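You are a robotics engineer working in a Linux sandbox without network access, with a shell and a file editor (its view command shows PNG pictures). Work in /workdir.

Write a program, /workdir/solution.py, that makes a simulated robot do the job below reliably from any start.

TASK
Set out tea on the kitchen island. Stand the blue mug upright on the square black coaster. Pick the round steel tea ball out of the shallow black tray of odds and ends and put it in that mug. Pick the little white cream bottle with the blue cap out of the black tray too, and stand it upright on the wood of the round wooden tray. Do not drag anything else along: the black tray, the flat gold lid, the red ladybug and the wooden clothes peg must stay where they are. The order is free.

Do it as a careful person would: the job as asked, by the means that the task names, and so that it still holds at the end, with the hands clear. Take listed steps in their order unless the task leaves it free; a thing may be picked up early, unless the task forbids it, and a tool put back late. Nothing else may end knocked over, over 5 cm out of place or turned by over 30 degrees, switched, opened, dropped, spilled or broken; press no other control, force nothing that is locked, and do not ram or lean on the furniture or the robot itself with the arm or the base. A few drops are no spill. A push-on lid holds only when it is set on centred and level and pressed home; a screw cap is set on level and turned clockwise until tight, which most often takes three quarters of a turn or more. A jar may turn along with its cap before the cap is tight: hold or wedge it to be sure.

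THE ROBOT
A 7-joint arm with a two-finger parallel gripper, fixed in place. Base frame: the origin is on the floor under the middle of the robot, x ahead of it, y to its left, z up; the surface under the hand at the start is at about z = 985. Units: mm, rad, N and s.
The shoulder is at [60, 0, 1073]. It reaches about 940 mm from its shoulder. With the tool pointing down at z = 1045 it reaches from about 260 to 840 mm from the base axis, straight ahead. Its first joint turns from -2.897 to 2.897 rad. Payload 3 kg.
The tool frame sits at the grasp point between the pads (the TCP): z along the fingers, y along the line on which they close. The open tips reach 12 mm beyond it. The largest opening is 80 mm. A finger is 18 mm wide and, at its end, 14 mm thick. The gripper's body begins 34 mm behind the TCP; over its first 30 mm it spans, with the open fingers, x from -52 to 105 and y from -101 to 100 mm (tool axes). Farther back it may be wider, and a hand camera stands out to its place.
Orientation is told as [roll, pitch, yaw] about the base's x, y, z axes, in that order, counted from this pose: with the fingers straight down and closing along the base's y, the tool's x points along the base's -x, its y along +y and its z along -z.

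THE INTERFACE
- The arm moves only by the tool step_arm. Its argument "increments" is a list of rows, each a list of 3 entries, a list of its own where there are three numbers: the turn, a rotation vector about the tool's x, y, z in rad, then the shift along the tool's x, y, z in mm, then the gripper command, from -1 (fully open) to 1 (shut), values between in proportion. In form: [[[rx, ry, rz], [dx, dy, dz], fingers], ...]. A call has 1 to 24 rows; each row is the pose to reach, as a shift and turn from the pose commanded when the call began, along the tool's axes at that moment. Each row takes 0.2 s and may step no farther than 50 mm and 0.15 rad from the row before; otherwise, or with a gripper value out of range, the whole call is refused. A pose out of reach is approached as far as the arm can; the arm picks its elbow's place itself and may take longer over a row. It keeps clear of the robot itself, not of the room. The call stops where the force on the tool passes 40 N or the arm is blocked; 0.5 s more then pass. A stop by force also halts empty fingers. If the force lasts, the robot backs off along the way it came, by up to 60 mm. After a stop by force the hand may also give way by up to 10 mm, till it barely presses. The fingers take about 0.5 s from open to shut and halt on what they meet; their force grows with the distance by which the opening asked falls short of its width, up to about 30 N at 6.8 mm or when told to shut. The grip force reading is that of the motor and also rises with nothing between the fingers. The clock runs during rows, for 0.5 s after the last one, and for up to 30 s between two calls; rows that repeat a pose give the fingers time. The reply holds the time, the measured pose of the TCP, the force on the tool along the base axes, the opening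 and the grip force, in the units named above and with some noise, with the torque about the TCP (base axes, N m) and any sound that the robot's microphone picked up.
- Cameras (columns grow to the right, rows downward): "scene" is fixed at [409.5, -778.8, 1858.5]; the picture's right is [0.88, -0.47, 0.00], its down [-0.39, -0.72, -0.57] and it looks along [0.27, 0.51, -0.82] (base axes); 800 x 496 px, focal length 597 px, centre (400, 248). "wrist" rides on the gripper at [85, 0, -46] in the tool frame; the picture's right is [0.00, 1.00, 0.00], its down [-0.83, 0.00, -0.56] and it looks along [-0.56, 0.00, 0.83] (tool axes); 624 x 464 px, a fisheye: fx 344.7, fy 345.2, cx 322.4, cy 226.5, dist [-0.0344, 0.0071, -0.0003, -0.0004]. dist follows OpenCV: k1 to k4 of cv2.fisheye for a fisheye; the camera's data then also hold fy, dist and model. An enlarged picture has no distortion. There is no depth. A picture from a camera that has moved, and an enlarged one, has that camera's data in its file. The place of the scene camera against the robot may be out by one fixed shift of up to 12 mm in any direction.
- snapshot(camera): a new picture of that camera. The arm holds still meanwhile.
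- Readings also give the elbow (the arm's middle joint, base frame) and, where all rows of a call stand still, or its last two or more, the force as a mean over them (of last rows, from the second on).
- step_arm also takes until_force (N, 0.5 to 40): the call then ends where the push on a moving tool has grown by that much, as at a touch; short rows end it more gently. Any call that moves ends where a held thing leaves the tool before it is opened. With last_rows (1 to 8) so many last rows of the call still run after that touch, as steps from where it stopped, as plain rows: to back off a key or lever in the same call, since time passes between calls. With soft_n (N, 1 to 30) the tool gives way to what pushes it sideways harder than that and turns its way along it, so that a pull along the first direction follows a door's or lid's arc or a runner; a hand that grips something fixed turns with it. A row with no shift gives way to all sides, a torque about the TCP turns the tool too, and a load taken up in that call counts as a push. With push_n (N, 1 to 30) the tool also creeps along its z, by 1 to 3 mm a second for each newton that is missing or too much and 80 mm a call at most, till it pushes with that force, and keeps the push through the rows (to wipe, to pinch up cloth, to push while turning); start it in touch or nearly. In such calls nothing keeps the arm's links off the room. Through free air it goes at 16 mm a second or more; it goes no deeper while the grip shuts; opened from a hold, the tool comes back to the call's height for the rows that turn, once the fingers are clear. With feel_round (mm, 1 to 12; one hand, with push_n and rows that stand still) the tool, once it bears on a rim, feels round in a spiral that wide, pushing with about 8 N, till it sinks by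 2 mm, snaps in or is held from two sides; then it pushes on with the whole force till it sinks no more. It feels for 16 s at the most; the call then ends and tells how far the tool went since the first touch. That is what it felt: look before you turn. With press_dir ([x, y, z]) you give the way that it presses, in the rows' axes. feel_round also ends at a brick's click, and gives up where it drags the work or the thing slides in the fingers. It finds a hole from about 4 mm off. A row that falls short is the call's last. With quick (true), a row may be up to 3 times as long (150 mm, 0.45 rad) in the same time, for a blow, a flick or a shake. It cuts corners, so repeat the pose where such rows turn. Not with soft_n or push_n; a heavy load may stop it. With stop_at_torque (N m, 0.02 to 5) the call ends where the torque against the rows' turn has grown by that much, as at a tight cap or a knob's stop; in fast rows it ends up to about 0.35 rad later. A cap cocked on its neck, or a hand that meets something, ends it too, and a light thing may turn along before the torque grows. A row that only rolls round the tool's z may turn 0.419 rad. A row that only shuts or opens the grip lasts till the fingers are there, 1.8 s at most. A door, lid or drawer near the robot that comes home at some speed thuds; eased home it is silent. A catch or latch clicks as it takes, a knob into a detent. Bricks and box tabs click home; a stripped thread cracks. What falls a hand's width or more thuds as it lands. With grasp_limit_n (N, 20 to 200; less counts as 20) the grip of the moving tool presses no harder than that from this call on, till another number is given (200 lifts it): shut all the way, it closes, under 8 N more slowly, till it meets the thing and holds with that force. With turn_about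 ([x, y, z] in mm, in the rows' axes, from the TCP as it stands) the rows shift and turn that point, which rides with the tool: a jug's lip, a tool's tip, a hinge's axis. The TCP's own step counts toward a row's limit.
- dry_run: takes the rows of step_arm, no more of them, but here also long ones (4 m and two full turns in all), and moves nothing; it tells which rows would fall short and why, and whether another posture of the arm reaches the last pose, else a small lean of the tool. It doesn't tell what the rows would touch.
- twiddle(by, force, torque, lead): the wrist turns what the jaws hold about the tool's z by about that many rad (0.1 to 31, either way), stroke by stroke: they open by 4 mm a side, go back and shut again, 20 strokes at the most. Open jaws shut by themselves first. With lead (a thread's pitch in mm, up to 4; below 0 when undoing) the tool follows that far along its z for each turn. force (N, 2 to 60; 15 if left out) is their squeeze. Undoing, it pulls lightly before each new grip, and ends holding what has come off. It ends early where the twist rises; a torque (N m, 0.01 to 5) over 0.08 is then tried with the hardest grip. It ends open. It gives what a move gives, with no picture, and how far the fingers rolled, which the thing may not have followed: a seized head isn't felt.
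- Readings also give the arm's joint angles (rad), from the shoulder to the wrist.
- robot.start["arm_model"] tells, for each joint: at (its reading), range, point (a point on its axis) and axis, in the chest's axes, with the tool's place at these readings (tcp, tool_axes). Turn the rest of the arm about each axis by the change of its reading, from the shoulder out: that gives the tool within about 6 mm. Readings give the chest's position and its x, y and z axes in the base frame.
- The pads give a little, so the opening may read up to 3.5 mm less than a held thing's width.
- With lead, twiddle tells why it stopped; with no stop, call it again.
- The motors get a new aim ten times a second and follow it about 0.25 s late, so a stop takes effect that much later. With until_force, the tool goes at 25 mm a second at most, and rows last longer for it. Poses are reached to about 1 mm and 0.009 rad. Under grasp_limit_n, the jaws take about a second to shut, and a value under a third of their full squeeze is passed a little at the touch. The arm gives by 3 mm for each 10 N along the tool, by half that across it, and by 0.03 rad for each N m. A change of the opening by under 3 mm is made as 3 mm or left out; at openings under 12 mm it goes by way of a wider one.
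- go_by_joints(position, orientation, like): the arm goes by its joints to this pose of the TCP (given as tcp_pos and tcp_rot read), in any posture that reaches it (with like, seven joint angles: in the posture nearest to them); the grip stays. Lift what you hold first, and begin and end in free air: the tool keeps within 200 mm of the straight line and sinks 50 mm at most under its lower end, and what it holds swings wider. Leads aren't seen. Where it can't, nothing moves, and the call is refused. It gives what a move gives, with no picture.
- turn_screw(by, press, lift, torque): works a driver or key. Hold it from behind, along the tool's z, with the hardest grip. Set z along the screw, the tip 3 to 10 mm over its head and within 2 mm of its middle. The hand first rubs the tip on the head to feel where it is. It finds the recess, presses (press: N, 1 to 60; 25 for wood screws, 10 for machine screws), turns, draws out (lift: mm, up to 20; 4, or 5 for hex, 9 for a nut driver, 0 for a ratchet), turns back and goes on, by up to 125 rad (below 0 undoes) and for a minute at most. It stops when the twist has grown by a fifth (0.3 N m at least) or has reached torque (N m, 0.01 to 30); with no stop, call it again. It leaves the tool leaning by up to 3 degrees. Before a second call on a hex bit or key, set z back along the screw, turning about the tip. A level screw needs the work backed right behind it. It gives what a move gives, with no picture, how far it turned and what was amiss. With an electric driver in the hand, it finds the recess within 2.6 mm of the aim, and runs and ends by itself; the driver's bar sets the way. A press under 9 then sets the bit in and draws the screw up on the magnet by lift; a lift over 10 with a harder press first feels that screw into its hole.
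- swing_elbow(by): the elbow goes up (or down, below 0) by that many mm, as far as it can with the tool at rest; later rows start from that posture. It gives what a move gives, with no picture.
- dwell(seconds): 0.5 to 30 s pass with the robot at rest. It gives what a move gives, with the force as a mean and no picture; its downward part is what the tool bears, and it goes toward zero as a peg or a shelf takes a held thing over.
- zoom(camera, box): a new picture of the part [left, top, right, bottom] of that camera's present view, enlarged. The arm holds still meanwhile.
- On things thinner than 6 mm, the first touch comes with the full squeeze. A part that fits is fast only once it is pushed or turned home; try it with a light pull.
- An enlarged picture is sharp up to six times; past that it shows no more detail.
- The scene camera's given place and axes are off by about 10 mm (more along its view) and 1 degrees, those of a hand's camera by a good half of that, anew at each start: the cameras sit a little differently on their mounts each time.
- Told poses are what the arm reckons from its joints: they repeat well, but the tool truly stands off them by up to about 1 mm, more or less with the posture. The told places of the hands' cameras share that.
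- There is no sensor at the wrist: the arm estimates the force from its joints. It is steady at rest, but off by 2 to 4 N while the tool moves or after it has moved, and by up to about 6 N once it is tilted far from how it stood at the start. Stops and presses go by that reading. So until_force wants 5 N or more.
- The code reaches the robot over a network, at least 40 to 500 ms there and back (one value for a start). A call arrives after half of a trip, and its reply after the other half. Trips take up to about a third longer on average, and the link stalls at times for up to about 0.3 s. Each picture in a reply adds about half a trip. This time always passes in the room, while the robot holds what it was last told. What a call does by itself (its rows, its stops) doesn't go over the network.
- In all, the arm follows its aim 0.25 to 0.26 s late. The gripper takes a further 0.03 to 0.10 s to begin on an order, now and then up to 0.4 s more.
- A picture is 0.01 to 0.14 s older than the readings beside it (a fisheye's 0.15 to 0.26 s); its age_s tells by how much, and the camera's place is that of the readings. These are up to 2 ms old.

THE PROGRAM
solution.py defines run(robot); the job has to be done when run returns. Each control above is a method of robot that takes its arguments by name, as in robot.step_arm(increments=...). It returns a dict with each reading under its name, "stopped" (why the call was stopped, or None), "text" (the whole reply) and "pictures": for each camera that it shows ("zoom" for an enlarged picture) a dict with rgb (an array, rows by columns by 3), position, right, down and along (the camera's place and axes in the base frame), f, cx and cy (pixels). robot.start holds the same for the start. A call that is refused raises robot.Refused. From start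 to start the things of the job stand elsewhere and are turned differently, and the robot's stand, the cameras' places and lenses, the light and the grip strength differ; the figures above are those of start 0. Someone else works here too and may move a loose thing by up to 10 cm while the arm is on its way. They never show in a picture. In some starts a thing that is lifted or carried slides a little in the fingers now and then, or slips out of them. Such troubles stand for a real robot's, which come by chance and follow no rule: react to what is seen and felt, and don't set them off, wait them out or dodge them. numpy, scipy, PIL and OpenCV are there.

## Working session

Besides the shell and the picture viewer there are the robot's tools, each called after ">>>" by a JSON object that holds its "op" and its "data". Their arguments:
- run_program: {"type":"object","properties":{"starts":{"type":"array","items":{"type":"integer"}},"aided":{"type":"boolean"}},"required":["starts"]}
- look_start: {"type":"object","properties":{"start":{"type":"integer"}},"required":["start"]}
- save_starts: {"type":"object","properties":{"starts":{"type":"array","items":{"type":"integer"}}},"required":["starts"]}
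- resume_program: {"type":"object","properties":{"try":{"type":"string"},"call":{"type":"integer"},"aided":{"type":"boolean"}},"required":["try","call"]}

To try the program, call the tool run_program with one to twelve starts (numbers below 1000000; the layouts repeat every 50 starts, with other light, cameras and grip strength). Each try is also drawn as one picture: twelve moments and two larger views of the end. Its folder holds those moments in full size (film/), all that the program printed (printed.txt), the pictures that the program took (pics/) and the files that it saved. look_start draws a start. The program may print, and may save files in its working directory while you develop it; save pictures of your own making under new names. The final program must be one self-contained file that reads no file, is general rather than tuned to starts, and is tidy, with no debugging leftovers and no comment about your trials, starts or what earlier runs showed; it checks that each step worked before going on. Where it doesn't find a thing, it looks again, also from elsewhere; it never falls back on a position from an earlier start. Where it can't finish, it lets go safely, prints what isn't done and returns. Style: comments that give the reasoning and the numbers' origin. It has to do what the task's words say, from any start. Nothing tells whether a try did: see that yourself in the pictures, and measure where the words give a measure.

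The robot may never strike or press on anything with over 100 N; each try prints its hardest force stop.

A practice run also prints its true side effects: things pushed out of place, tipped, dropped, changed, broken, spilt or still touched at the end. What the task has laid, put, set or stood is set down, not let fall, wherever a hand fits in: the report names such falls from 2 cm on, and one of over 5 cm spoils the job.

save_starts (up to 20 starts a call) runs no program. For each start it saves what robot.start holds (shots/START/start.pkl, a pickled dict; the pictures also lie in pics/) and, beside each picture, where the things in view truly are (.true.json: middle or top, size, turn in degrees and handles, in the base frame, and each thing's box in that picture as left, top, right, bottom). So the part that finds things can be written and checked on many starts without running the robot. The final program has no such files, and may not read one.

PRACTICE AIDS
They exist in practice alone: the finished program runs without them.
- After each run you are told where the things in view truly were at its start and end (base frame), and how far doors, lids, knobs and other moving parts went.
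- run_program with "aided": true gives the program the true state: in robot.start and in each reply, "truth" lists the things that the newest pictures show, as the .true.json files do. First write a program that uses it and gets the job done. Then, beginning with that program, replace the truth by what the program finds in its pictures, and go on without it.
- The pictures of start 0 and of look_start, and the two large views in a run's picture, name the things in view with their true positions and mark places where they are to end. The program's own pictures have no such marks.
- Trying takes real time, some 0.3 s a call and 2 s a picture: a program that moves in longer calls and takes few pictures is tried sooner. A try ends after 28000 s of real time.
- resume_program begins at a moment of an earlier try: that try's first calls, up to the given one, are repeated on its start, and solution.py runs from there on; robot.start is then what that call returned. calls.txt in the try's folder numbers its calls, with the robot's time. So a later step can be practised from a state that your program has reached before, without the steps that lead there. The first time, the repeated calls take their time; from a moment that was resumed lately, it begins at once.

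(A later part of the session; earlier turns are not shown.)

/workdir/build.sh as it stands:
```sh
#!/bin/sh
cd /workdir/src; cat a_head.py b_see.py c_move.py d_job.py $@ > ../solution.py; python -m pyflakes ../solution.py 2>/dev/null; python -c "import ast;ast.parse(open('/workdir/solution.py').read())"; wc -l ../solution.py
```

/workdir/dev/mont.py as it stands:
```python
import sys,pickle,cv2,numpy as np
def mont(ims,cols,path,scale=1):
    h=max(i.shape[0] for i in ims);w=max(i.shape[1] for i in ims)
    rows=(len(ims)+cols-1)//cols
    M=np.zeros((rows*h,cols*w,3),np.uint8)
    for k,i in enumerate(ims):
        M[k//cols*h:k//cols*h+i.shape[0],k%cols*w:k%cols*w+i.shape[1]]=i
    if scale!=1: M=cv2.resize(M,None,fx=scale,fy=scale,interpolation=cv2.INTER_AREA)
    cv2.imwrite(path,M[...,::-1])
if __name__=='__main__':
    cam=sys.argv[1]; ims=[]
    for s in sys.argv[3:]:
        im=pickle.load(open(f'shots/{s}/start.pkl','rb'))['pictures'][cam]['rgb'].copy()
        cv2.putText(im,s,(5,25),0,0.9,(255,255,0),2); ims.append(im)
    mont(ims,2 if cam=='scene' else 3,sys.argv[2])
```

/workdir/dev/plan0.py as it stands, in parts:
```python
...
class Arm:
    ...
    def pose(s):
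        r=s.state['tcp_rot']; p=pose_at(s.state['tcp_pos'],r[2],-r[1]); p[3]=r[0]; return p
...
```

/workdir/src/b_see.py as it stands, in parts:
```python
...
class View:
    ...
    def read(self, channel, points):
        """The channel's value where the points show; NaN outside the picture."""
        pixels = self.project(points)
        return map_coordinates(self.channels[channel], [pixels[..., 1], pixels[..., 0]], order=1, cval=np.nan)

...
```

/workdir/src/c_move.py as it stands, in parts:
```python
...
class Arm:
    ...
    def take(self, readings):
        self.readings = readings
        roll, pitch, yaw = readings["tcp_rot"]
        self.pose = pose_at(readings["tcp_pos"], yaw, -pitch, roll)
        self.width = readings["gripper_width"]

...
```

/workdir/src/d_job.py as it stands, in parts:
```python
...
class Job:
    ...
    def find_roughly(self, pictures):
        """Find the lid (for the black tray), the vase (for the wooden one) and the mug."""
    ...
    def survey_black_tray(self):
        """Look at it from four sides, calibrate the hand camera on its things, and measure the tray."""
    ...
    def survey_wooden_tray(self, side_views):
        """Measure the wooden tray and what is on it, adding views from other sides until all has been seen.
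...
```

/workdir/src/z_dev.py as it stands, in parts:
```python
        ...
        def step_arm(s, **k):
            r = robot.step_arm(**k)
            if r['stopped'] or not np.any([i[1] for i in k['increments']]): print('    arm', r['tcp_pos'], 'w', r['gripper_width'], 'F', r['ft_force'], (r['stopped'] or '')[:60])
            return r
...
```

```bash
cd /workdir && cat src/c_move.py src/z_dev.py
```

```text
# ---------------------------------------------------------------------------------------------- the arm

# From the task's description of the robot and the joint axes of its arm model.
SHOULDER = np.array([60.0, 0.0, 1073.0])
UPPER_ARM, FOREARM, FOREARM_CRANK = 326.6, 392.8, 0.212
WRIST_BACK, WRIST_SIDE = 207.4, 88.0        # from the TCP back along the tool, then across to the wrist joint
CAMERA = np.array([85.0, 0.0, -46.0])
YAWS = circle(36)

# Balls (x, y, z, radius) in the tool frame that cover the gripper's body, its camera and the wrist.
HAND = np.array([(0, y, -52, 18) for y in np.linspace(-84, 84, 11)]
                + [(x, y, z, 20) for x in (-11, 11) for z in (-76, -98) for y in np.linspace(-82, 82, 7)]
                + [(-41, 0, -54, 18), (-41, 0, -70, 18), (93, 0, -64, 26), (55, 0, -88, 16), (0, 75, -125, 18),
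                   (-42, -42, -135, 32), (-60, -60, -135, 24)]
                + [(0, 0, z, 50) for z in (-135, -175, -215, -240)], float)
NOTHING = np.zeros((0, 4))


def fingers(opening):
    """Balls that cover the tips (18 x 14 mm, to 12 mm beyond the TCP) and the knuckles above them."""
    tip = [(x, opening / 2 + y, 9, 3) for x in (-6.5, 0, 6.5) for y in (2.5, 12)] + [(0, opening / 2 + 16, -16, 11)]
    return np.vstack([tip, np.array(tip) * [1, -1, 1, 1]])


def tool_axes(poses):
    return Rotation.from_euler("xyz", poses[..., 3:]).as_matrix() @ np.diag([-1.0, 1.0, -1.0])


def pose_at(point, yaw, lean=0.0, roll=0.0):
    """Poses whose fingers lean toward the direction `yaw`, away from the camera.

    The yaw is unwrapped round the middle of the last joint's range, 45 degrees past the way the arm points,
    so that a plain blend of two poses never winds that joint through its stop.
    """
    x, y, z, yaw, lean, roll = np.broadcast_arrays(*np.moveaxis(np.asarray(point, float), -1, 0), yaw, lean, roll)
    middle = np.arctan2(y, x - SHOULDER[0]) + np.pi / 4
    return np.stack([x, y, z, roll, -lean, middle + wrap(yaw - middle)], -1)


def shifted(poses, shift):
    return np.concatenate([poses[..., :3] + shift, poses[..., 3:]], -1)


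def backed_off(poses, distance=20):
    """Drawn back along the fingers and raised by 40 mm."""
    return shifted(poses, 40 * UP - distance * tool_axes(poses)[..., 2])


def in_hand(balls, pose):
    """Balls given in the base frame, as they ride in the tool frame once gripped at `pose`."""
    return np.c_[(balls[:, :3] - pose[:3]) @ tool_axes(pose), balls[:, 3]]


def riding(balls, poses):
    return poses[:, None, :3] + np.einsum("nij,kj->nki", tool_axes(poses), balls[:, :3])


def arm_shape(poses):
    """Balls along the arm in its elbow-up posture (centres, radii), and how far it is from its limits (mm)."""
    axes = tool_axes(poses)
    along = axes[:, :, 2]
    hub = poses[:, :3] - WRIST_BACK * along
    forearm = unit(hub - SHOULDER)
    for _ in range(4):      # the wrist's offset and the forearm's direction depend on each other
        link = unit(forearm - dot(forearm, along) * along)
        wrist = hub - WRIST_SIDE * link
        span, out = np.linalg.norm(wrist - SHOULDER, axis=1, keepdims=True), unit(wrist - SHOULDER)
        up = unit(UP - out[:, 2:] * out)
        drop = np.arccos(np.clip((span ** 2 + FOREARM ** 2 - UPPER_ARM ** 2) / (2 * span * FOREARM), -1, 1))
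        forearm = np.cos(drop + FOREARM_CRANK) * out - np.sin(drop + FOREARM_CRANK) * up
    elbow = wrist - FOREARM * (np.cos(drop) * out - np.sin(drop) * up)
    bend = np.arccos(np.clip(dot(forearm, along), -1, 1))
    twist = wrap(np.arctan2(dot(link, axes[:, :, 1]), -dot(link, axes[:, :, 0])) + np.pi / 4)
    # The stretched arm spans 719 mm. Near the last two joints' stops, or with a straight wrist, the robot would
    # swing its elbow down toward the island. A hundredth of a radian counts as a millimetre.
    slack = np.min([2 * (714 - span), span - 260, 100 * (bend - 0.25), 100 * (2.9 - bend),
                    100 * (2.62 - np.abs(twist))], 0)[:, 0]
    left = unit(np.cross(forearm, along))
    centres = np.stack([wrist, wrist + 85 * left, wrist + 85 * left - 80 * forearm,
                        wrist + 60 * left - 160 * forearm, wrist - 240 * forearm, elbow], 1)
    return centres, np.array([58, 48, 45, 50, 60, 80]), slack


def clearance(centres, radii, obstacles):
    """The least gap between sets of balls and upright cylinders (x, y, radius, bottom, top)."""
    least = np.full(centres.shape[:-1], np.inf)
    for x, y, radius, bottom, top in obstacles:
        across = np.hypot(centres[..., 0] - x, centres[..., 1] - y) - radius
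        over = np.maximum(centres[..., 2] - top, bottom - centres[..., 2])
        gap = np.hypot(np.maximum(across, 0), np.maximum(over, 0)) + np.minimum(np.maximum(across, over), 0)
        least = np.minimum(least, gap)
    return (least - radii).min(-1)


def room(poses, obstacles, load=NOTHING):
    """The margin at each pose, in mm, to the obstacles and to the arm's limits; below 0 it can't be taken."""
    balls = np.vstack([HAND, load])
    centres, radii, slack = arm_shape(poses)
    return np.min([slack, clearance(centres, radii, obstacles),
                   clearance(riding(balls, poses), balls[:, 3], obstacles)], 0)


def rows_through(poses, step):
    """Poses along straight legs, at most `step` mm and 0.12 rad apart (a row may turn by 0.15)."""
    legs = []
    for a, b in zip(poses, poses[1:]):
        count = int(np.ceil(max(1, np.linalg.norm((b - a)[:3]) / step, np.abs(b - a)[3:].sum() / 0.12)))
        legs.append(np.linspace(a, b, count + 1)[1:])
    return np.vstack(legs)


def route(start, goal, obstacles, load, keep_lean):
    """Corners of the lowest and straightest way that keeps 15 mm of room, or as much as its ends have."""
    wanted = min(15, room(np.array([start, goal]), obstacles, load).min() - 2)
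    ways = [[start, goal]]
    detours = zip(*combinations([0, 40, 80, 130, 200, 300], [0, 60, 130, 220], [0] if keep_lean else [0, 1]))
    for rise, draw_in, straighten in sorted(detours, key=lambda d: d[0] + 0.7 * d[1] + 50 * d[2]):
        corners = np.array([start, goal])
        corners[:, 2] = corners[:, 2].max() + rise
        corners[:, :2] -= draw_in * unit(corners[:, :2] - SHOULDER[:2])
        corners[:, 3:5] *= 1 - straighten
        ways.append([start, *corners, goal])
    margins = []
    for way in ways:
        margins.append(room(rows_through(way, 15), obstacles, load).min())
        if margins[-1] >= wanted:
            return way[1:]
    if max(margins) < min(3, wanted):
        raise Trouble("no free way for the arm")
    return ways[int(np.argmax(margins))][1:]


class Arm:
    """Moves to poses of the base frame. Each call starts from the measured pose, so that no error adds up."""

    def __init__(self, robot):
        self.robot = robot
        self.opening = 80.0
        self.take(robot.start)

    def take(self, readings):
        self.readings = readings
        roll, pitch, yaw = readings["tcp_rot"]
        self.pose = pose_at(readings["tcp_pos"], yaw, -pitch, roll)
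        self.width = readings["gripper_width"]

    def send(self, rows, **options):
        """Run the rows; gives why the robot stopped, or None."""
        for first in range(0, len(rows), 24):
            part, axes = rows[first:first + 24], tool_axes(self.pose)
            turns = Rotation.from_matrix(axes.T @ tool_axes(part)).as_rotvec()
            shifts = (part[:, :3] - self.pose[:3]) @ axes
            grip = 1 - self.opening / 40
            self.take(self.robot.step_arm(
                increments=[[turn.tolist(), shift.tolist(), grip] for turn, shift in zip(turns, shifts)], **options))
            if self.readings["stopped"]:
                return self.readings["stopped"]
            miss = self.pose - part[-1]
            if np.linalg.norm(miss[:3]) > 6 or np.abs(wrap(miss[3:])).max() > 0.05:
                raise Trouble("the arm fell short of its aim")
        return None

    def move(self, *goals, step=40):
        """Move through free air. The last pose is repeated, as the arm and its pictures lag by 0.25 s each."""
        stopped = self.send(rows_through([self.pose, *goals, goals[-1]], step))
        if stopped:
            raise Trouble(f"the arm was stopped: {stopped}")

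    def feel(self, goal, force):
        """Move slowly toward the goal; True if something was touched on the way.

        The force reading wanders by 2 to 4 N in motion, so a touch counts only if it comes again at the same
        place after the tool has drawn back a little.
        """
        touch, back = None, 3 * unit((self.pose - goal)[:3])
        for _ in range(5):
            stopped = self.send(rows_through([self.pose, goal], 3), until_force=force)
            if not stopped:
                return False
            if "left the tool" in stopped:
                raise Trouble(f"the arm was stopped: {stopped}")
            if touch is not None and np.linalg.norm(self.pose[:3] - touch) < 1.5:
                break
            touch = self.pose[:3]
            self.move(shifted(self.pose, back))
        return True

    def grip(self, opening):
        """Set the fingers and give them the 0.6 s that they need; gives the width that they then have."""
        self.opening = opening
        self.send(np.tile(self.pose, (3, 1)))
        return self.width




_run = run
def run(robot):
    import sys, pickle, time, traceback, inspect
    sys.stdout = open("out.txt", "w", buffering=1)
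    log = []; T = {}
    N = {'mug':'mug','slate coaster':'coaster','tea ball':'ball','miniature bottle':'bottle','canning lid':'lid','ladybug magnet':'ladybug','black drip tray':'tray','wooden turntable tray':'wood','orange vase':'vase','jar candle':'candle','clothes peg':'peg'}
    def upd(r):
        for o in r.get('truth') or []:
            n = N.get(o['name'])
            if not n: continue
            y = np.radians(o['yaw']); c = np.array(o['centre'][:2], float)
            if n == 'mug': c -= 19.5*np.array([np.cos(y), np.sin(y)])
            q = np.r_[c, o['centre'][2]-20 if n == 'ball' else o['foot_top_z'][0], y, o['tilt']]
            if n in T and np.linalg.norm(q[:3]-T[n][:3]) > 4: print('   ~', n, (q-T[n])[:3].round(), 'z', q[2], 'tilt', o['tilt'])
            T[n] = q
    upd(robot.start)
    class R:
        Refused = robot.Refused; start = robot.start
        def __getattr__(s, k): return getattr(robot, k)
        def snapshot(s, camera):
            r = robot.snapshot(camera=camera); upd(r)
            tag = '<'.join(f.function for f in inspect.stack()[2:5])
            log.append((tag, r['pictures'][camera], dict(T), J[0].mount.copy(), np.median(J[0].casts, 0), {k: v.copy() for k, v in J[0].at.items()}))
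            print('#%d' % (len(log)-1), tag, J[0].arm.pose[:3].round(), np.degrees(J[0].arm.pose[3:]).round(), 't', J[0].arm.readings['time_s'])
            return r
        def step_arm(s, **k):
            r = robot.step_arm(**k)
            if r['stopped'] or not np.any([i[1] for i in k['increments']]): print('    arm', r['tcp_pos'], 'w', r['gripper_width'], 'F', r['ft_force'], (r['stopped'] or '')[:60])
            return r
    J = []; init = Job.__init__
    def init2(s, r): J.append(s); init(s, r)
    Job.__init__ = init2
    _find = find
    def find2(views, name, around, radius, level, enough=None):
        if inspect.stack()[1].function == 'calibrate': return _find(views, name, around, radius, level, enough)
        q = _find(views, name, around, radius, level, -9)
        if q is None: print('    find', name, 'not in view'); return None
        sc = np.mean([match(v, LOOKS[name], q) for v in views if v.shows(q[:3]+LOOKS[name].height*UP)[0]] or [0]); ok = sc >= (enough or LOOKS[name].enough)
        print('    find', name, '%.2f' % sc, 'err %s' % (q-T[name][:4])[:3].round(1) if name in T else q[:3].round(), '' if ok else 'NO')
        return q if ok else None
    globals()['find'] = find2
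    _hd = handle_direction
    def hd(v, m):
        h = _hd(v, m); print('    handle', h if h is None or 'mug' not in T else np.degrees(wrap(h-T['mug'][3])).round()); return h
    globals()['handle_direction'] = hd
    t0 = time.process_time()
    try: globals().get('experiment', _run)(R())
    except Exception: traceback.print_exc(file=sys.stdout)
    finally:
        Job.__init__ = init; globals().update(find=_find, handle_direction=_hd)
    print('cpu', round(time.process_time()-t0), 'mount', J[0].mount.round(3)); pickle.dump(log, open('log.pkl', 'wb'))
```

```bash
cd /workdir && cat src/d_job.py
```

```text
# ---------------------------------------------------------------------------------------------- the job

FLOWER_TOP = WOOD + 330
CAP_GRIP = BOTTLE_HEIGHT - 11       # the middle of the cap
BALL_GRIP = 7       # the TCP above the ball's middle: the tips pass its equator by 5 mm and stay over the floor
RIM_OPENING = 26    # 11 mm to spare on each side of the mug's wall


def mug_balls(mug):
    """Balls that cover the mug, for keeping it clear of things while it is carried."""
    rings = [np.c_[mug[:3] + (MUG_RADIUS - r) * heading(circle(8)) + z * UP, np.full(8, r + 1)]
             for z, r in ((8, 8), (35, 16), (72, 16))]
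    return np.vstack(rings + [np.r_[mug[:3] + 65 * heading(mug[3]) + z * UP, 16] for z in (37, 67)])


def rim_grip(foot, yaw, lean, side):
    """Poses that pinch the mug's wall, with the mug on the hand's right (side 1) or left (side -1).

    A leaning finger meets the rim with its edge sooner, so it reaches in less deep.
    """
    depth = np.interp(abs(lean), np.radians([0, 20, 30, 40]), [18, 15, 13, 9])
    wall = foot[:3] + (MUG_RADIUS - 2) * side * heading(yaw + np.pi / 2) - 3 * np.sin(lean) * heading(yaw)
    return pose_at(wall + (MUG_HEIGHT - depth) * UP, yaw, lean)


class Job:
    def __init__(self, robot):
        self.robot, self.arm = robot, Arm(robot)
        self.mount = np.zeros(6)
        self.casts = [colour_cast(robot.start["pictures"]["wrist"]["rgb"])]
        self.at = {}                # the places of the things, as last seen
        self.vase_doubt = 90.0      # how far off a first sight of the vase, with no calibration, may be
        self.held = None            # the name of the thing in the fingers
        self.load = NOTHING         # its balls in the tool frame
        self.origin = None          # the pose at which it was picked up

    # What is known of the room.

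    def level(self, points):
        """The height of what a thing would stand on at points [x, y]."""
        z = np.full(len(points), ISLAND)
        if "tray" in self.at:
            z[self.inside("tray", TRAY_SIZE, points)] = TRAY_FLOOR
        if "wood" in self.at:
            z[apart(points, self.at["wood"]) < WOOD_RADIUS] = WOOD
        return z

    def level_or_coaster(self, points):
        z = self.level(points)
        if "coaster" in self.at:
            z[self.inside("coaster", COASTER_SIDE, points)] = self.at["coaster"][2] + COASTER_THICKNESS
        return z

    def inside(self, name, size, points):
        place = self.at[name]
        own_axes = heading(place[3] + np.array([0, np.pi / 2]))[:, :2]
        return (np.abs((points[:, :2] - place[:2]) @ own_axes.T) < size / 2).all(1)

    def standing_things(self, *but):
        """Upright cylinders (x, y, radius, bottom, top) round everything tall."""
        doubt = self.vase_doubt
        shapes = {"vase": [(0, 40 + doubt, 0, 182), (0, 60 + doubt, 182, 219), (0, 85 + doubt, 209, 330)],
                  "candle": [(0, 46, 0, 96)],
                  "bottle": [(0, BOTTLE_RADIUS, 0, BOTTLE_HEIGHT)],
                  "mug": [(0, MUG_RADIUS, 0, MUG_HEIGHT), (55, 12, 0, 82), (70, 12, 0, 82)]}
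        return [(*(place[:3] + out * heading(place[3]))[:2], radius, place[2] + bottom, place[2] + top)
                for name, place in self.at.items() if name not in but
                for out, radius, bottom, top in shapes.get(name, [])]

    def obstacles(self, *but):
        flat = [(0, 0, 3000, 0, ISLAND)]
        if "wood" in self.at:
            flat.append((*self.at["wood"][:2], WOOD_RADIUS, 0, WOOD))
        if "tray" in self.at and "tray" not in but:
            tray = self.at["tray"]
            flat += [(*(tray[:3] + out * heading(tray[3]))[:2], 85, 0, TRAY_RIM) for out in (-55, 0, 55)]
        if "vase" not in self.at:       # the flowers may be anywhere that the hand could meet them
            flat.append((*(SHOULDER[:2] + 1000 * unit(self.arm.pose[:2] - SHOULDER[:2])), 700, 0, FLOWER_TOP))
        return flat + self.standing_things(*but)

    def low_things(self):
        """What the finger tips could meet in the black tray: its floor, its walls and the ladybug's dome."""
        tray = self.at["tray"]
        half = TRAY_SIZE / 2 + 2
        wall = [(x, y) for x in np.linspace(-half[0], half[0], 55) for y in (-half[1], half[1])]
        wall += [(x, y) for x in (-half[0], half[0]) for y in np.linspace(-half[1], half[1], 32)]
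        low = [(*(tray[:3] + x * heading(tray[3]) + y * heading(tray[3] + np.pi / 2))[:2], 4, 0, TRAY_RIM + 1)
               for x, y in wall]
        low.append((*tray[:2], 125, 0, TRAY_FLOOR))
        if "ladybug" in self.at:
            low += [(*self.at["ladybug"][:2], r, 0, TRAY_FLOOR + z) for r, z in ((22, 9), (16, 15), (9, 19))]
        return low

    # Going and looking.

    def travel(self, goal):
        load = np.vstack([fingers(self.arm.opening), self.load])
        way = route(self.arm.pose, goal, self.obstacles(self.held), load, self.held in ("bottle", "mug"))
        self.arm.move(*way, step=30 if self.held else 45)

    def turning(self, poses):
        return np.abs(poses[:, 5] - self.arm.pose[5])

    def snapshot(self):
        picture = self.robot.snapshot(camera="wrist")["pictures"]["wrist"]
        if len(self.casts) < 7:         # from the survey's wide views; close ones are filled by one colour
            self.casts.append(colour_cast(picture["rgb"]))
        return View(picture, np.median(self.casts, 0), self.mount)

    def look_at(self, point, distance, yaw=None, slant=0.0, but=()):
        """A picture of the point from that distance, `slant` off the vertical and with the hand near `yaw`.

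        The picture is free of the fingers from 0 to 45 degrees off the tool's axis; the point goes near the
        middle of that. Room for the arm and a clear line of sight come before the wishes.
        """
        yaws, leans, dips, distances = combinations(
            YAWS, np.radians(np.arange(-30, 41, 10)), np.radians([18, 28]), distance * np.array([1, 1.3]))
        axes = tool_axes(pose_at(point, yaws, leans))
        sight = np.cos(dips)[:, None] * axes[:, :, 2] - np.sin(dips)[:, None] * axes[:, :, 0]
        poses = pose_at(point - distances[:, None] * sight - axes @ CAMERA, yaws, leans)
        margin = room(poses, self.obstacles(), fingers(self.arm.opening))
        share = np.linspace(0.2, 1, 9)
        cone = point - (distances[:, None] * share)[..., None] * sight[:, None]
        blocked = np.maximum(-clearance(cone, 50 * (1 - share), self.standing_things(*but)), 0)
        cost = (40 * np.abs(np.arccos(np.minimum(-sight[:, 2], 1)) - slant) + 25 * (distances / distance - 1)
                + (3 * self.turning(poses) if yaw is None else 25 * np.abs(wrap(yaws - yaw)))
                + 0.7 * blocked - np.minimum(margin, 30) + 1000 * (margin < 12))
        if margin[cost.argmin()] < 12:
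            raise Trouble("no room to look from")
        self.travel(poses[cost.argmin()])
        return self.snapshot()

    def middle(self, name):
        return self.at[name][:3] + LOOKS[name].height * UP

    def sight(self, views, name, radius, enough=None):
        """Search near the thing's last place and note the new one; gives how far it lies off, or None."""
        last = self.at[name]
        place = find(views, name, last, radius, self.level if name == "coaster" else self.level_or_coaster, enough)
        if place is None:
            return None
        if name == "mug":
            place[3] = last[3]
        self.at[name] = place
        return apart(place, last)

    def locate(self, name):
        """Look at a thing from close above; where it isn't, look from farther off and from other sides."""
        misses = 0
        for _ in range(9):
            if misses == 0:
                view = self.look_at(self.middle(name), 210, but=[name])
            else:
                view = self.look_at(self.middle(name), 220 + 50 * misses, self.arm.pose[5] + 2, 0.3, but=[name])
            off = self.sight([view], name, 130 + 70 * misses)
            if off is not None and off < 25 and misses == 0:
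                return view
            misses = misses + 1 if off is None else 0
            if misses > 5:
                break
        raise Trouble(f"the {name} is not to be seen")

    def locate_mug(self):
        views = [self.locate("mug")]
        while (direction := handle_direction(views, self.at["mug"])) is None:
            if len(views) == 4:
                raise Trouble("the mug's handle is not to be seen")
            views.append(self.look_at(self.middle("mug"), 250, self.arm.pose[5] + 2, 0.4, but=["mug"]))
        self.at["mug"][3] = direction
        return views[0]

    def confirm(self, name, tolerance, enough=None):
        """A last look from where the hand is: someone may have moved the thing meanwhile."""
        last = self.at[name]
        off = self.sight([self.snapshot()], name, 120, enough)
        if off is None or off > tolerance:
            raise Trouble(f"the {name} is no longer where it was")
        self.at[name] = last        # the look from above was the more exact one

    # The survey.

    def first_sights(self, pictures, wanted):
        """Rough places from uncalibrated pictures, each from the picture that shows the thing best."""
        views = [View(picture, colour_cast(picture["rgb"]), np.zeros(6)) for picture in pictures.values()]
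        for name, level in wanted.items():
            if name not in self.at:
                sights = [(match(view, LOOKS[name], place), place) for view in views
                          if (place := find([view], name, SHOULDER, 1100, level)) is not None]
                if sights:
                    self.at[name] = max(sights, key=lambda sight: sight[0])[1]

    def find_roughly(self, pictures):
        """Find the lid (for the black tray), the vase (for the wooden one) and the mug."""
        wanted = {"lid": TRAY_FLOOR, "vase": WOOD, "mug": ISLAND}
        self.first_sights(pictures, wanted)
        ahead = np.arctan2(*(np.array(self.robot.start["tcp_pos"]) - SHOULDER)[1::-1])
        for turn in (0, 0.6, -0.6, 1.2, -1.2):      # a sweep from above the flowers, which also clears the scene
            if wanted.keys() <= self.at.keys():
                return
            self.travel(pose_at(np.r_[SHOULDER[:2], FLOWER_TOP + 90] + 400 * heading(ahead + turn), ahead + turn))
            self.first_sights({camera: self.robot.snapshot(camera=camera)["pictures"][camera]
                               for camera in ("wrist", "scene")}, wanted)
        if missing := wanted.keys() - self.at.keys():
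            raise Trouble(f"not to be seen: {', '.join(sorted(missing))}")

    def survey_black_tray(self):
        """Look at it from four sides, calibrate the hand camera on its things, and measure the tray."""
        ahead = np.arctan2(*(self.middle("lid") - SHOULDER)[1::-1])
        views = [self.look_at(self.middle("lid"), 340, ahead - np.pi / 2)]
        marks = {"lid": find(views, "lid", self.at["lid"], 120, TRAY_FLOOR)}
        tray = None if marks["lid"] is None else find(views, "tray", marks["lid"], 100, ISLAND)
        if tray is None:
            raise Trouble("the black tray is not where it seemed to be")
        marks["bottle"] = find(views, "bottle", tray, 130, TRAY_FLOOR)
        marks["flange"] = find(views, "flange", tray, 110, TRAY_FLOOR)
        marks["mug"] = find(views, "mug", self.at["mug"], 80, ISLAND)
        for quarter, slant in enumerate((0.4, 0.1, 0.4)):
            views.append(self.look_at(tray[:3] + 50 * UP, 250, ahead + quarter * np.pi / 2, slant))
            if marks["bottle"] is None:
                marks["bottle"] = find(views[-1:], "bottle", tray, 200, TRAY_FLOOR)
        marks = {name: place for name, place in marks.items() if place is not None}
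        calibrate(views, marks)
        middle = np.r_[tray[:2], TRAY_FLOOR, 0]     # where to begin looking for what was missed so far
        self.at.update(tray=tray, bottle=marks.get("bottle", middle), ball=marks.get("flange", middle.copy()))
        self.measure_black_tray(views)
        return views

    def measure_black_tray(self, views):
        for name, radius, level in (("tray", 40, ISLAND), ("ladybug", 110, TRAY_FLOOR)):
            place = find(views, name, self.at["tray"], radius, level)
            if place is not None:
                self.at[name] = place

    def survey_wooden_tray(self, side_views):
        """Measure the wooden tray and what is on it, adding views from other sides until all has been seen.

        From above, the flowers hide much of the vase; the views of the black tray show it from the side.
        """
        views, target, yaw = [], self.at["vase"][:3], None
        for _ in range(5):
            views.append(self.look_at(target, 370, yaw, 0.35, but=["vase"]))
            yaw = self.arm.pose[5] + 1.6
            vase = find(views + side_views, "vase", self.at["vase"], 130, WOOD, 0.4)
            if vase is None:
                continue
            self.at["vase"], self.vase_doubt = vase, 0.0
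            wood = find(views, "wood", vase, WOOD_RADIUS - 30, ISLAND)
            if wood is None:
                continue
            self.at["wood"], target = wood, np.r_[wood[:2], WOOD]
            for name, radius, level in (("candle", 130, WOOD), ("coaster", 260, self.level)):
                place = find(views if name == "candle" else views[-1:], name, wood, radius, level)
                if place is not None:
                    self.at[name] = place
            if len(views) > 1 and {"candle", "coaster"} <= self.at.keys():
                return
        if missing := {"wood", "coaster"} - self.at.keys():
            raise Trouble(f"not to be seen: {', '.join(sorted(missing))}")

    def survey(self):
        self.arm.take(self.robot.swing_elbow(by=200))       # the posture that arm_shape reckons with
        pictures = self.robot.start["pictures"]
        for tries_left in (2, 1, 0):
            try:
                self.find_roughly(pictures)
                self.survey_wooden_tray(self.survey_black_tray())
                return
            except Trouble as trouble:
                if not tries_left:
                    raise
                print(f"Surveying again: {trouble}")
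                self.at, self.vase_doubt, pictures = {}, 90.0, {}
                self.rise(FLOWER_TOP + 60)

    # Taking and leaving.

    def pick_up(self, name, grip, widths, load, lift):
        """From just above `grip`: reach down, shut the fingers, check the width that they hold, and lift."""
        opening = self.arm.opening
        if self.arm.feel(grip, 8) and np.linalg.norm((self.arm.pose - grip)[:3]) > 4:
            raise Trouble(f"the fingers met something on their way to the {name}")
        if not widths[0] < self.arm.grip(0) < widths[1]:
            self.arm.grip(opening)
            raise Trouble(f"the fingers did not close on the {name}")
        self.held, self.load, self.origin = name, in_hand(load, grip), (grip, opening)
        self.arm.move(shifted(grip, lift * UP), step=12)
        self.check_hold()

    def check_hold(self):
        if self.arm.width < 2:
            raise Trouble(f"the {self.held} slipped out of the fingers")

    def set_down(self, pose, opening):
        """Lower the held thing until it stands, as it may have slid in the fingers, then let go and back off."""
        self.check_hold()
        if not self.arm.feel(shifted(pose, -14 * UP), 7 if self.held == "mug" else 5):
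            raise Trouble(f"nothing bears the {self.held} here")
        self.arm.grip(opening)
        self.held, self.load = None, NOTHING
        self.arm.move(backed_off(self.arm.pose), step=15)

    def rise(self, z):
        """Go up to that height, drawing the arm in as far as its reach calls for."""
        if z > self.arm.pose[2]:
            inward = unit((SHOULDER - self.arm.pose[:3]) * [1, 1, 0])
            poses = np.array([shifted(self.arm.pose, (z - self.arm.pose[2]) * UP + d * inward) for d in range(0, 200, 10)])
            self.arm.move(poses[np.argmax(arm_shape(poses)[2] > 4)], step=20)

    def recover(self):
        """After trouble: put back what is still held, note where a lost thing fell, and get the hand clear."""
        if self.held and self.arm.grip(0) > 2:
            grip, opening = self.origin
            self.travel(shifted(grip, 45 * UP))
            self.set_down(grip, opening)
        elif self.held:
            self.at[self.held][:2] = riding(self.load, self.arm.pose[None])[0].mean(0)[:2]
            self.held, self.load = None, NOTHING
        self.rise(min(self.arm.pose[2] + 50, WOOD + BOTTLE_HEIGHT + 40))

    # The bottle.

    def bottle_is_set(self):
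        self.locate("bottle")
        bottle = self.at["bottle"]
        on_wood = apart(bottle, self.at["wood"]) < WOOD_RADIUS - BOTTLE_RADIUS
        return on_wood and not self.inside("coaster", COASTER_SIDE + 2 * BOTTLE_RADIUS, bottle[None])[0]

    def free_spots(self):
        """Spots on the bare wood for the bottle, and how much room each leaves for bringing the mug."""
        spots = patch(self.at["wood"], WOOD_RADIUS - BOTTLE_RADIUS - 18, 10)
        spots = spots[apart(spots, self.at["coaster"]) > COASTER_SIDE / np.sqrt(2) + BOTTLE_RADIUS + 15]
        feet = np.c_[spots, np.full(len(spots), WOOD)]
        gaps = clearance(feet[:, None] + 40 * UP, BOTTLE_RADIUS, self.standing_things("bottle"))
        feet, gaps = feet[gaps > 15], gaps[gaps > 15]
        pick, put = self.plan_mug("bottle")
        path = rows_through([shifted(pick, 60 * UP), shifted(put, 25 * UP), put, backed_off(put)], 30)
        balls = np.vstack([HAND, in_hand(mug_balls(self.at["mug"]), pick)])
        swept = riding(balls, path)
        ways = [clearance(swept, balls[:, 3], [(x, y, BOTTLE_RADIUS, 0, WOOD + BOTTLE_HEIGHT)]).min() for x, y, _ in feet]
        return feet, 0.6 * np.minimum(ways, 35) + 0.2 * np.minimum(gaps, 50) - 0.05 * apart(feet, self.at["wood"])

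    def plan_bottle(self):
        """The grip on the cap and the pose for setting down. They share one lean, so the bottle stays upright."""
        obstacles, (feet, comfort) = self.obstacles("bottle"), self.free_spots()
        plans = []
        for lean in np.radians([0, 12, 24, 35]):
            spot, yaws = combinations(np.arange(len(feet)), YAWS[::2])
            both = [pose_at(self.at["bottle"][:3] + CAP_GRIP * UP, YAWS, lean),
                    pose_at(feet[spot] + CAP_GRIP * UP, yaws, lean)]
            picks, puts = both
            pick_room, put_room = [
                np.min([room(p, obstacles, fingers(56)) for p in (poses, shifted(poses, 45 * UP), backed_off(poses))], 0)
                for poses in both]
            i = np.argmax(np.minimum(pick_room, 30) - 2 * self.turning(picks))
            worth = np.minimum(put_room, 30) + comfort[spot] - 2 * np.abs(puts[:, 5] - picks[i, 5]) - 100 * (put_room < 10)
            j = worth.argmax()
            if min(pick_room[i], put_room[j]) > 5:
                plans.append((min(pick_room[i], 30) + worth[j] - 25 * lean, picks[i], puts[j]))
        if not plans:
            raise Trouble("no way to bring the bottle onto the wood")
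        return max(plans, key=lambda plan: plan[0])[1:]

    def set_bottle(self):
        pick, put = self.plan_bottle()
        self.arm.opening = 56
        self.travel(shifted(pick, 50 * UP))
        self.confirm("bottle", 5)
        foot = self.at["bottle"][:3]
        self.pick_up("bottle", pick, (12, 24), np.array([[*(foot + z * UP), BOTTLE_RADIUS] for z in (15, 45, 75)]), 45)
        self.travel(shifted(put, 25 * UP))
        self.set_down(put, 46)
        self.at["bottle"] = np.r_[put[:2], WOOD, 0]

    # The tea ball.

    def ball_is_in(self):
        if apart(self.at["ball"], self.at["mug"]) > 2 * MUG_RADIUS:
            return False
        view, mug = self.locate_mug(), self.at["mug"]
        return find([view], "ball", mug, MUG_RADIUS - BALL_RADIUS, mug[2] + MUG_FLOOR) is not None

    def plan_ball(self):
        """The grip on the ball and the opening to come with. In a corner, a roll lifts one tip over the wall."""
        centre, obstacles, low = self.middle("ball"), self.obstacles("tray"), self.low_things()
        yaws, leans, rolls = combinations(YAWS, np.radians([0, 18, 34]), np.radians([0, -20, 20]))
        poses = pose_at(centre, yaws, leans, rolls)
        poses = shifted(poses, -BALL_GRIP * tool_axes(poses)[:, :, 2])
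        margin = np.minimum(room(poses, obstacles), room(backed_off(poses), obstacles))
        plans = []
        for opening in (56, 51, 47):        # the flange is 43 mm across
            tips = clearance(riding(fingers(opening), poses), fingers(opening)[:, 3], low + obstacles)
            worth = (6 * np.minimum(tips, 7) + 1.2 * opening + np.minimum(margin, 25) - 100 * (margin < 5)
                     - 2 * self.turning(poses) - 20 * leans - 25 * np.abs(rolls))
            i = worth.argmax()
            if margin[i] >= 5 and tips[i] > -2:
                plans.append((worth[i], poses[i], opening))
        if not plans:
            raise Trouble("no way to get the fingers round the ball")
        return max(plans, key=lambda plan: plan[0])[1:]

    def over_mug(self):
        """The most upright pose that holds the ball 20 mm clear over the mug's mouth."""
        yaws, leans = combinations(YAWS, np.radians(np.arange(0, 46, 5)))
        poses = pose_at(self.middle("mug") + (BALL_RADIUS + 20) * UP, yaws, leans)
        poses = shifted(poses, -(BALL_GRIP + 1) * tool_axes(poses)[:, :, 2])
        margin = np.minimum(room(poses, self.obstacles()), room(shifted(poses, -55 * UP), self.obstacles("mug")))
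        best = np.argmax(np.minimum(margin, 20) - 50 * leans - 2 * self.turning(poses) - 100 * (margin < 5))
        if margin[best] < 5:
            raise Trouble("no way to reach over the mug")
        return poses[best]

    def put_ball_in(self):
        self.measure_black_tray([self.locate("ball")])
        pick, self.arm.opening = self.plan_ball()
        self.travel(shifted(pick, -55 * tool_axes(pick)[:, 2]))
        self.confirm("ball", 5, 0.45)
        self.pick_up("ball", pick, (32, 45), np.array([[*self.middle("ball"), BALL_RADIUS + 2]]), 45)
        for _ in range(3):
            self.travel(over := self.over_mug())
            off = self.sight([self.snapshot()], "mug", 120, 0.45)
            if off is None:
                raise Trouble("the mug is no longer where it was")
            if off < 8:
                break
        else:
            raise Trouble("the mug does not stay put")
        self.check_hold()
        # The fingers fit into the mouth up to their knuckles; from there the ball has to be let go.
        if self.arm.feel(shifted(over, -66 * UP), 5):
            self.arm.move(shifted(self.arm.pose, 2 * UP))
        self.check_hold()
        if self.arm.pose[2] > self.middle("mug")[2] + 20:
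            raise Trouble("the ball does not go into the mug")
        for opening in (45, 50, 56):        # no wider than it takes, or the fingers push on the mug
            self.arm.grip(opening)
            if self.arm.grip(26) < 31:
                break
        self.held, self.load = None, NOTHING
        self.at["ball"][:2] = self.at["mug"][:2]
        self.arm.move(over, step=15)

    # The mug.

    def mug_is_set(self):
        if apart(self.at["mug"], self.at["coaster"]) > 70:
            return False
        view = self.locate("mug")
        # Under the mug only the coaster's near edges and corners show.
        if self.sight([view], "coaster", 120, 0.3) is None:
            self.locate("coaster")
        return apart(self.at["mug"], self.at["coaster"]) < 10

    def plan_mug(self, *but):
        """The grip on the rim and the pose for setting down. They share lean and side, but not the yaw."""
        mug, obstacles = self.at["mug"], self.obstacles("mug", *but)
        goal = self.at["coaster"][:3] + COASTER_THICKNESS * UP
        handle_there = goal + 70 * heading(mug[3] + YAWS - YAWS[:, None]) + 50 * UP     # [pick's yaw, put's yaw]
        handle_room = clearance(handle_there[:, :, None], 12, self.standing_things("mug", *but))
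        plans = []
        for side, lean in zip(*combinations([1, -1], np.radians([0, 10, 20, 27, 34, 40, -10, -20, -30]))):
            picks, puts = rim_grip(mug, YAWS, lean, side), rim_grip(goal, YAWS, lean, side)
            pick_room, put_room = [
                np.min([room(p, obstacles, fingers(RIM_OPENING)) for p in (poses, shifted(poses, lift * UP), backed_off(poses))], 0)
                for poses, lift in ((picks, 55), (puts, 25))]
            # The outer finger needs a good 30 degrees between itself and the handle.
            pick_room = np.minimum(pick_room, 100 * (np.abs(wrap(YAWS + side * np.pi / 2 - mug[3])) - 0.55))
            margin = np.minimum(np.minimum(pick_room[:, None], put_room), handle_room)
            worth = (np.minimum(margin, 28) + 0.03 * (np.minimum(pick_room, 50)[:, None] + np.minimum(put_room, 50))
                     - 12 * abs(lean) - 1.5 * np.abs(picks[:, None, 5] - puts[:, 5]))
            i, j = np.unravel_index(worth.argmax(), worth.shape)
            if margin[i, j] > 2:
                plans.append((worth[i, j], picks[i], puts[j]))
        if not plans:
            raise Trouble("no way to bring the mug onto the coaster")
        return max(plans, key=lambda plan: plan[0])[1:]

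    def set_mug(self):
        if apart(self.at["mug"], self.at["coaster"]) > 70:
            self.locate("coaster")
        self.locate_mug()
        pick, put = self.plan_mug()
        self.arm.opening = RIM_OPENING
        self.travel(backed_off(pick))
        self.confirm("mug", 8)
        self.pick_up("mug", pick, (2, 11), mug_balls(self.at["mug"]), 35)
        self.travel(shifted(put, 22 * UP))
        self.set_down(put, RIM_OPENING)
        self.at["mug"] = np.r_[self.at["coaster"][:3] + COASTER_THICKNESS * UP, self.at["mug"][3] + put[5] - pick[5]]

    # The whole.

    def achieve(self, is_done, act):
        """Look, and act until a look shows the step done. A slip or a moved thing only costs another round."""
        for _ in range(7):
            try:
                if is_done():
                    return True
                act()
            except (Trouble, self.robot.Refused) as trouble:
                print(f"Trying again: {trouble}")
                self.recover()
        return False


def run(robot):
    job = Job(robot)
    bottle = ("the bottle on the wooden tray", job.bottle_is_set, job.set_bottle)
    ball = ("the tea ball in the mug", job.ball_is_in, job.put_ball_in)
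    mug = ("the mug on the coaster", job.mug_is_set, job.set_mug)
    done = {}
    try:
        job.survey()
        job.locate_mug()
        for what, is_done, act in (bottle, ball, mug, bottle):      # the bottle is checked again at the end
            done[what] = job.achieve(is_done, act)
    except (Trouble, robot.Refused) as trouble:
        print(f"Stopping: {trouble}")
    undone = [what for what, _, _ in (bottle, ball, mug) if not done.get(what)]
    print(f"Not done: {'; '.join(undone)}." if undone else "Tea is set out.")
```

View /workdir/start0/pics/000_scene.png

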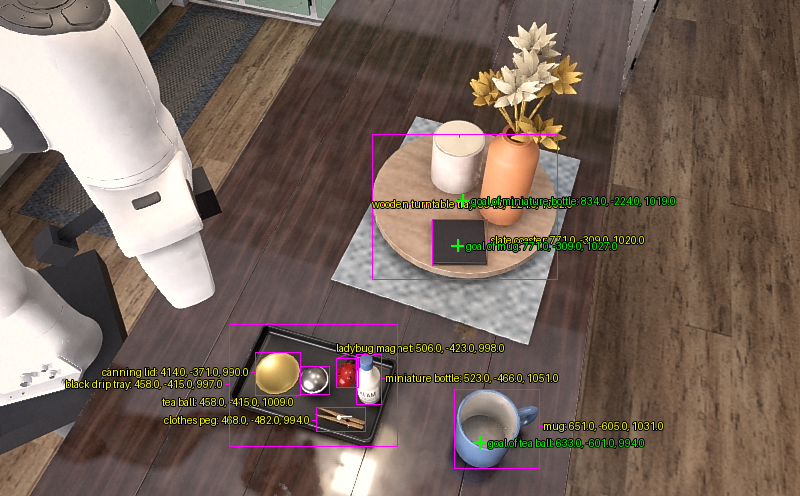

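```bash
cd /workdir && cat dev/summ.py dev/sh.py; ls; ls runs/011_start3; cat runs/011_start3/out.txt | head -70; cat runs/011_start3/calls.txt | head -40
```

```text
import sys,glob,re,pickle,numpy as np
for d in sorted(glob.glob(f'/workdir/runs/{sys.argv[1]}_start*'),key=lambda s:int(s.split('start')[-1])):
    t=open(d+'/out.txt').read().split('\n'); log=pickle.load(open(d+'/log.pkl','rb')); T=log[-1][2]; at=log[-1][5]
    out=d.split('/')[-1]+' pics %d'%len(log)
    if 'mug' in T and 'coaster' in T: out+=' mug %.1f tilt %d z %d | ball %.0f z %d | bottle r %.0f z %d tilt %d |'%(np.hypot(*(T['mug']-T['coaster'])[:2]),T['mug'][4],T['mug'][2],np.hypot(*(T['ball']-T['mug'])[:2]),T['ball'][2]-T['mug'][2],np.hypot(*(T['bottle']-T['wood'])[:2]),T['bottle'][2],T['bottle'][4])
    for n in('vase','candle'):
        if n in T and n in at: out+=' %s %.0f'%(n,np.hypot(*(T[n][:2]-at[n][:2])))
    print(out,[l for l in t if l.startswith(('Tea','Not'))])
    for l in t:
        if l.startswith(('Try','Surv','Stop','Trace')) or 'Error' in l or 'left the' in l: print('      ',l[:150])
import sys,pickle,glob; sys.path.insert(0,'/workdir/dev')
from mont import *
ims=[]
for arg in sys.argv[1:]:
    run,idx=arg.split(':'); log=pickle.load(open(glob.glob(f'/workdir/runs/{run.replace("/","_start")}')[0]+'/log.pkl','rb'))
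    for i in idx.split(','):
        im=log[int(i)][1]['rgb'].copy(); cv2.putText(im,f'{run} #{i}',(5,22),0,.7,(255,255,0),2); ims.append(im); print(arg,i,log[int(i)][0],log[int(i)][4].round(2))
mont(ims,min(3,len(ims)),'/workdir/dev/m1.png')
build.sh
dev
pics
runs
shots
solution.py
src
start0
calls.txt
film
film.png
log.pkl
out.txt
pics
printed.txt
solution.py
    find lid 1.00 err [ 4.  -4.3  0. ] 
    find lid 0.57 err [ 742.6 -236.9    0. ] NO
    find vase 0.99 [ 102.  819. 1016.] 
    find vase 0.56 [1119. -168. 1016.] NO
    find mug 1.00 err [ 3.4 -3.6  0. ] 
    find mug 0.84 err [-10.1 -12.8   0. ] 
#0 look_at<survey_black_tray<survey [ 249.  338. 1250.] [  0.  30. -20.] t 12.3
    find lid 1.00 err [-5.6 -0.6  0. ] 
    find tray 0.92 err [-5.2 -0.4  0. ] 
    find bottle 1.00 err [-7.  -1.2  0. ] 
    find flange 0.98 [224. 406. 989.] 
    find mug 0.13 err [ 20.5 -84.4   0. ] NO
#1 look_at<survey_black_tray<survey [ 227.  414. 1226.] [ 0.  0. 70.] t 18.2
#2 look_at<survey_black_tray<survey [ 197.  417. 1211.] [  0.  20. 160.] t 22.8
#3 look_at<survey_black_tray<survey [ 221.  400. 1226.] [  0.   0. 240.] t 27.0
    find tray 0.72 err [0.5 0.2 0. ] 
    find ladybug 0.84 err [0.5 0.5 0. ] 
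#4 look_at<survey_wooden_tray<survey [  52.  678. 1404.] [ -0.  30. 249.] t 31.9
    find vase 0.17 err [-1.1 -1.2  0. ] NO
Surveying again: the arm fell short of its aim
#5 survey<run<run [ 328.  296. 1436.] [ 0.  0. 48.] t 46.9
#6 survey<run<run [ 328.  296. 1436.] [ 0.  0. 48.] t 46.9
    find lid 0.88 err [ 1.2 -7.4  0. ] 
    find lid 1.00 err [ 4.  -4.3  0. ] 
    find vase 0.87 err [  3.8 -19.    0. ] 
    find vase 0.99 err [ 6. -6.  0.] 
    find mug 0.88 err [ -5.2 -15.7   0. ] 
    find mug 0.99 err [ 3.4 -3.4  0. ] 
#7 look_at<survey_black_tray<survey [ 249.  337. 1251.] [ -0.  30. -20.] t 59.4
    find lid 1.00 err [0.7 0.6 0. ] 
    find tray 0.82 err [0.8 0.6 0. ] 
    find bottle 1.00 err [0.5 2.4 0. ] 
    find flange 0.91 [230. 408. 989.] 
    find mug 0.13 err [ 34.5 -74.9   0. ] NO
#8 look_at<survey_black_tray<survey [ 233.  415. 1227.] [ 0.  0. 70.] t 65.3
#9 look_at<survey_black_tray<survey [ 193.  422. 1223.] [  0.  10. 160.] t 69.5
#10 look_at<survey_black_tray<survey [ 227.  400. 1226.] [ -0.  -0. 240.] t 73.5
    find tray 0.74 err [0.5 0.4 0. ] 
    find ladybug 0.85 err [0.5 0.4 0. ] 
#11 look_at<survey_wooden_tray<survey [  50.  678. 1405.] [  0.  30. 250.] t 78.2
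    find vase 0.34 err [-0.2  1.   0. ] NO
Surveying again: the arm fell short of its aim
#12 survey<run<run [ 328.  297. 1436.] [ 0.  0. 48.] t 91.4
#13 survey<run<run [ 328.  297. 1436.] [ 0.  0. 48.] t 91.4
    find lid 0.87 err [ 1.9 -7.9  0. ] 
    find lid 1.00 err [ 4.  -4.3  0. ] 
    find vase 0.87 err [  4.  -17.7   0. ] 
    find vase 0.99 err [ 6.2 -6.2  0. ] 
    find mug 0.83 err [ -5.  -16.5   0. ] 
    find mug 0.99 err [ 3.4 -3.4  0. ] 
#14 look_at<survey_black_tray<survey [ 249.  338. 1251.] [ -0.  30. -20.] t 103.9
    find lid 1.00 err [0.3 0.6 0. ] 
    find tray 0.84 err [0.5 0.4 0. ] 
    find bottle 1.00 err [0.1 2.  0. ] 
    find flange 0.96 [230. 408. 989.] 
    find mug 0.13 err [ 28.3 -81.5   0. ] NO
#15 look_at<survey_black_tray<survey [ 234.  415. 1227.] [ 0. -0. 70.] t 109.6
#16 look_at<survey_black_tray<survey [ 192.  421. 1222.] [  0.  10. 160.] t 113.8
#17 look_at<survey_black_tray<survey [ 226.  401. 1226.] [  0.   0. 240.] t 117.8
    find tray 0.72 err [0.7 0.2 0. ] 
    find ladybug 0.85 err [0.6 0.4 0. ] 
#18 look_at<survey_wooden_tray<survey [  51.  677. 1403.] [  0.  30. 250.] t 122.5
    find vase 0.33 err [0.9 2.6 0. ] NO
Stopping: the arm fell short of its aim
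Not done: the bottle on the wooden tray; the tea ball in the mug; the mug on the coaster.
cpu 34 mount [ 1.405e+00  3.181e+00 -4.370e+00  8.000e-03 -3.000e-03 -5.000e-03]
1 0.9 s swing_elbow
2 12.3 s step_arm
3 12.5 s snapshot
4 18.2 s step_arm
5 18.4 s snapshot
6 22.8 s step_arm
7 23.0 s snapshot
8 27.0 s step_arm
9 27.3 s snapshot
10 31.9 s step_arm
11 32.1 s snapshot
12 38.7 s step_arm
13 43.0 s step_arm
14 44.1 s step_arm
15 46.9 s step_arm
16 47.0 s snapshot
17 47.2 s snapshot
18 59.4 s step_arm
19 59.7 s snapshot
20 65.3 s step_arm
21 65.5 s snapshot
22 69.5 s step_arm
23 69.6 s snapshot
24 73.5 s step_arm
25 73.6 s snapshot
26 78.2 s step_arm
27 78.3 s snapshot
28 84.0 s step_arm
29 87.7 s step_arm
30 88.7 s step_arm
31 91.4 s step_arm
32 91.6 s snapshot
33 91.8 s snapshot
34 103.9 s step_arm
35 104.0 s snapshot
36 109.6 s step_arm
37 109.7 s snapshot
38 113.8 s step_arm
39 113.9 s snapshot
40 117.8 s step_arm
```

```bash
cd /workdir && python - <<'E'
import re
s=open('src/z_dev.py').read()
s=s.replace("""            r = robot.step_arm(**k)
""","""            p0 = J[0].arm.pose.copy(); r = robot.step_arm(**k); moves.append((p0, k, {a: b for a, b in r.items() if a not in ('pictures', 'truth')}))
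            if 'short' in r['text'] or 'reach' in r['text']: print('    TEXT', r['text'][:900].replace('\\n', ' | '))
""")
s=s.replace("log = []; T = {}","log = []; T = {}; moves = []")
s=s.replace("pickle.dump(log, open('log.pkl', 'wb'))","pickle.dump(log, open('log.pkl', 'wb')); pickle.dump(moves, open('moves.pkl', 'wb'))")
open('src/z_dev.py','w').write(s)
E
cat > src/x1.py <<'E'


def experiment(robot):
    job = Job(robot)
    job.arm.take(robot.swing_elbow(by=200))
    job.find_roughly(robot.start["pictures"])
    try:
        job.survey_wooden_tray(job.survey_black_tray())
    except Trouble as t:
        print("TROUBLE", t, job.arm.readings["text"])
E
./build.sh z_dev.py x1.py
```

```text
1137 ../solution.py
```

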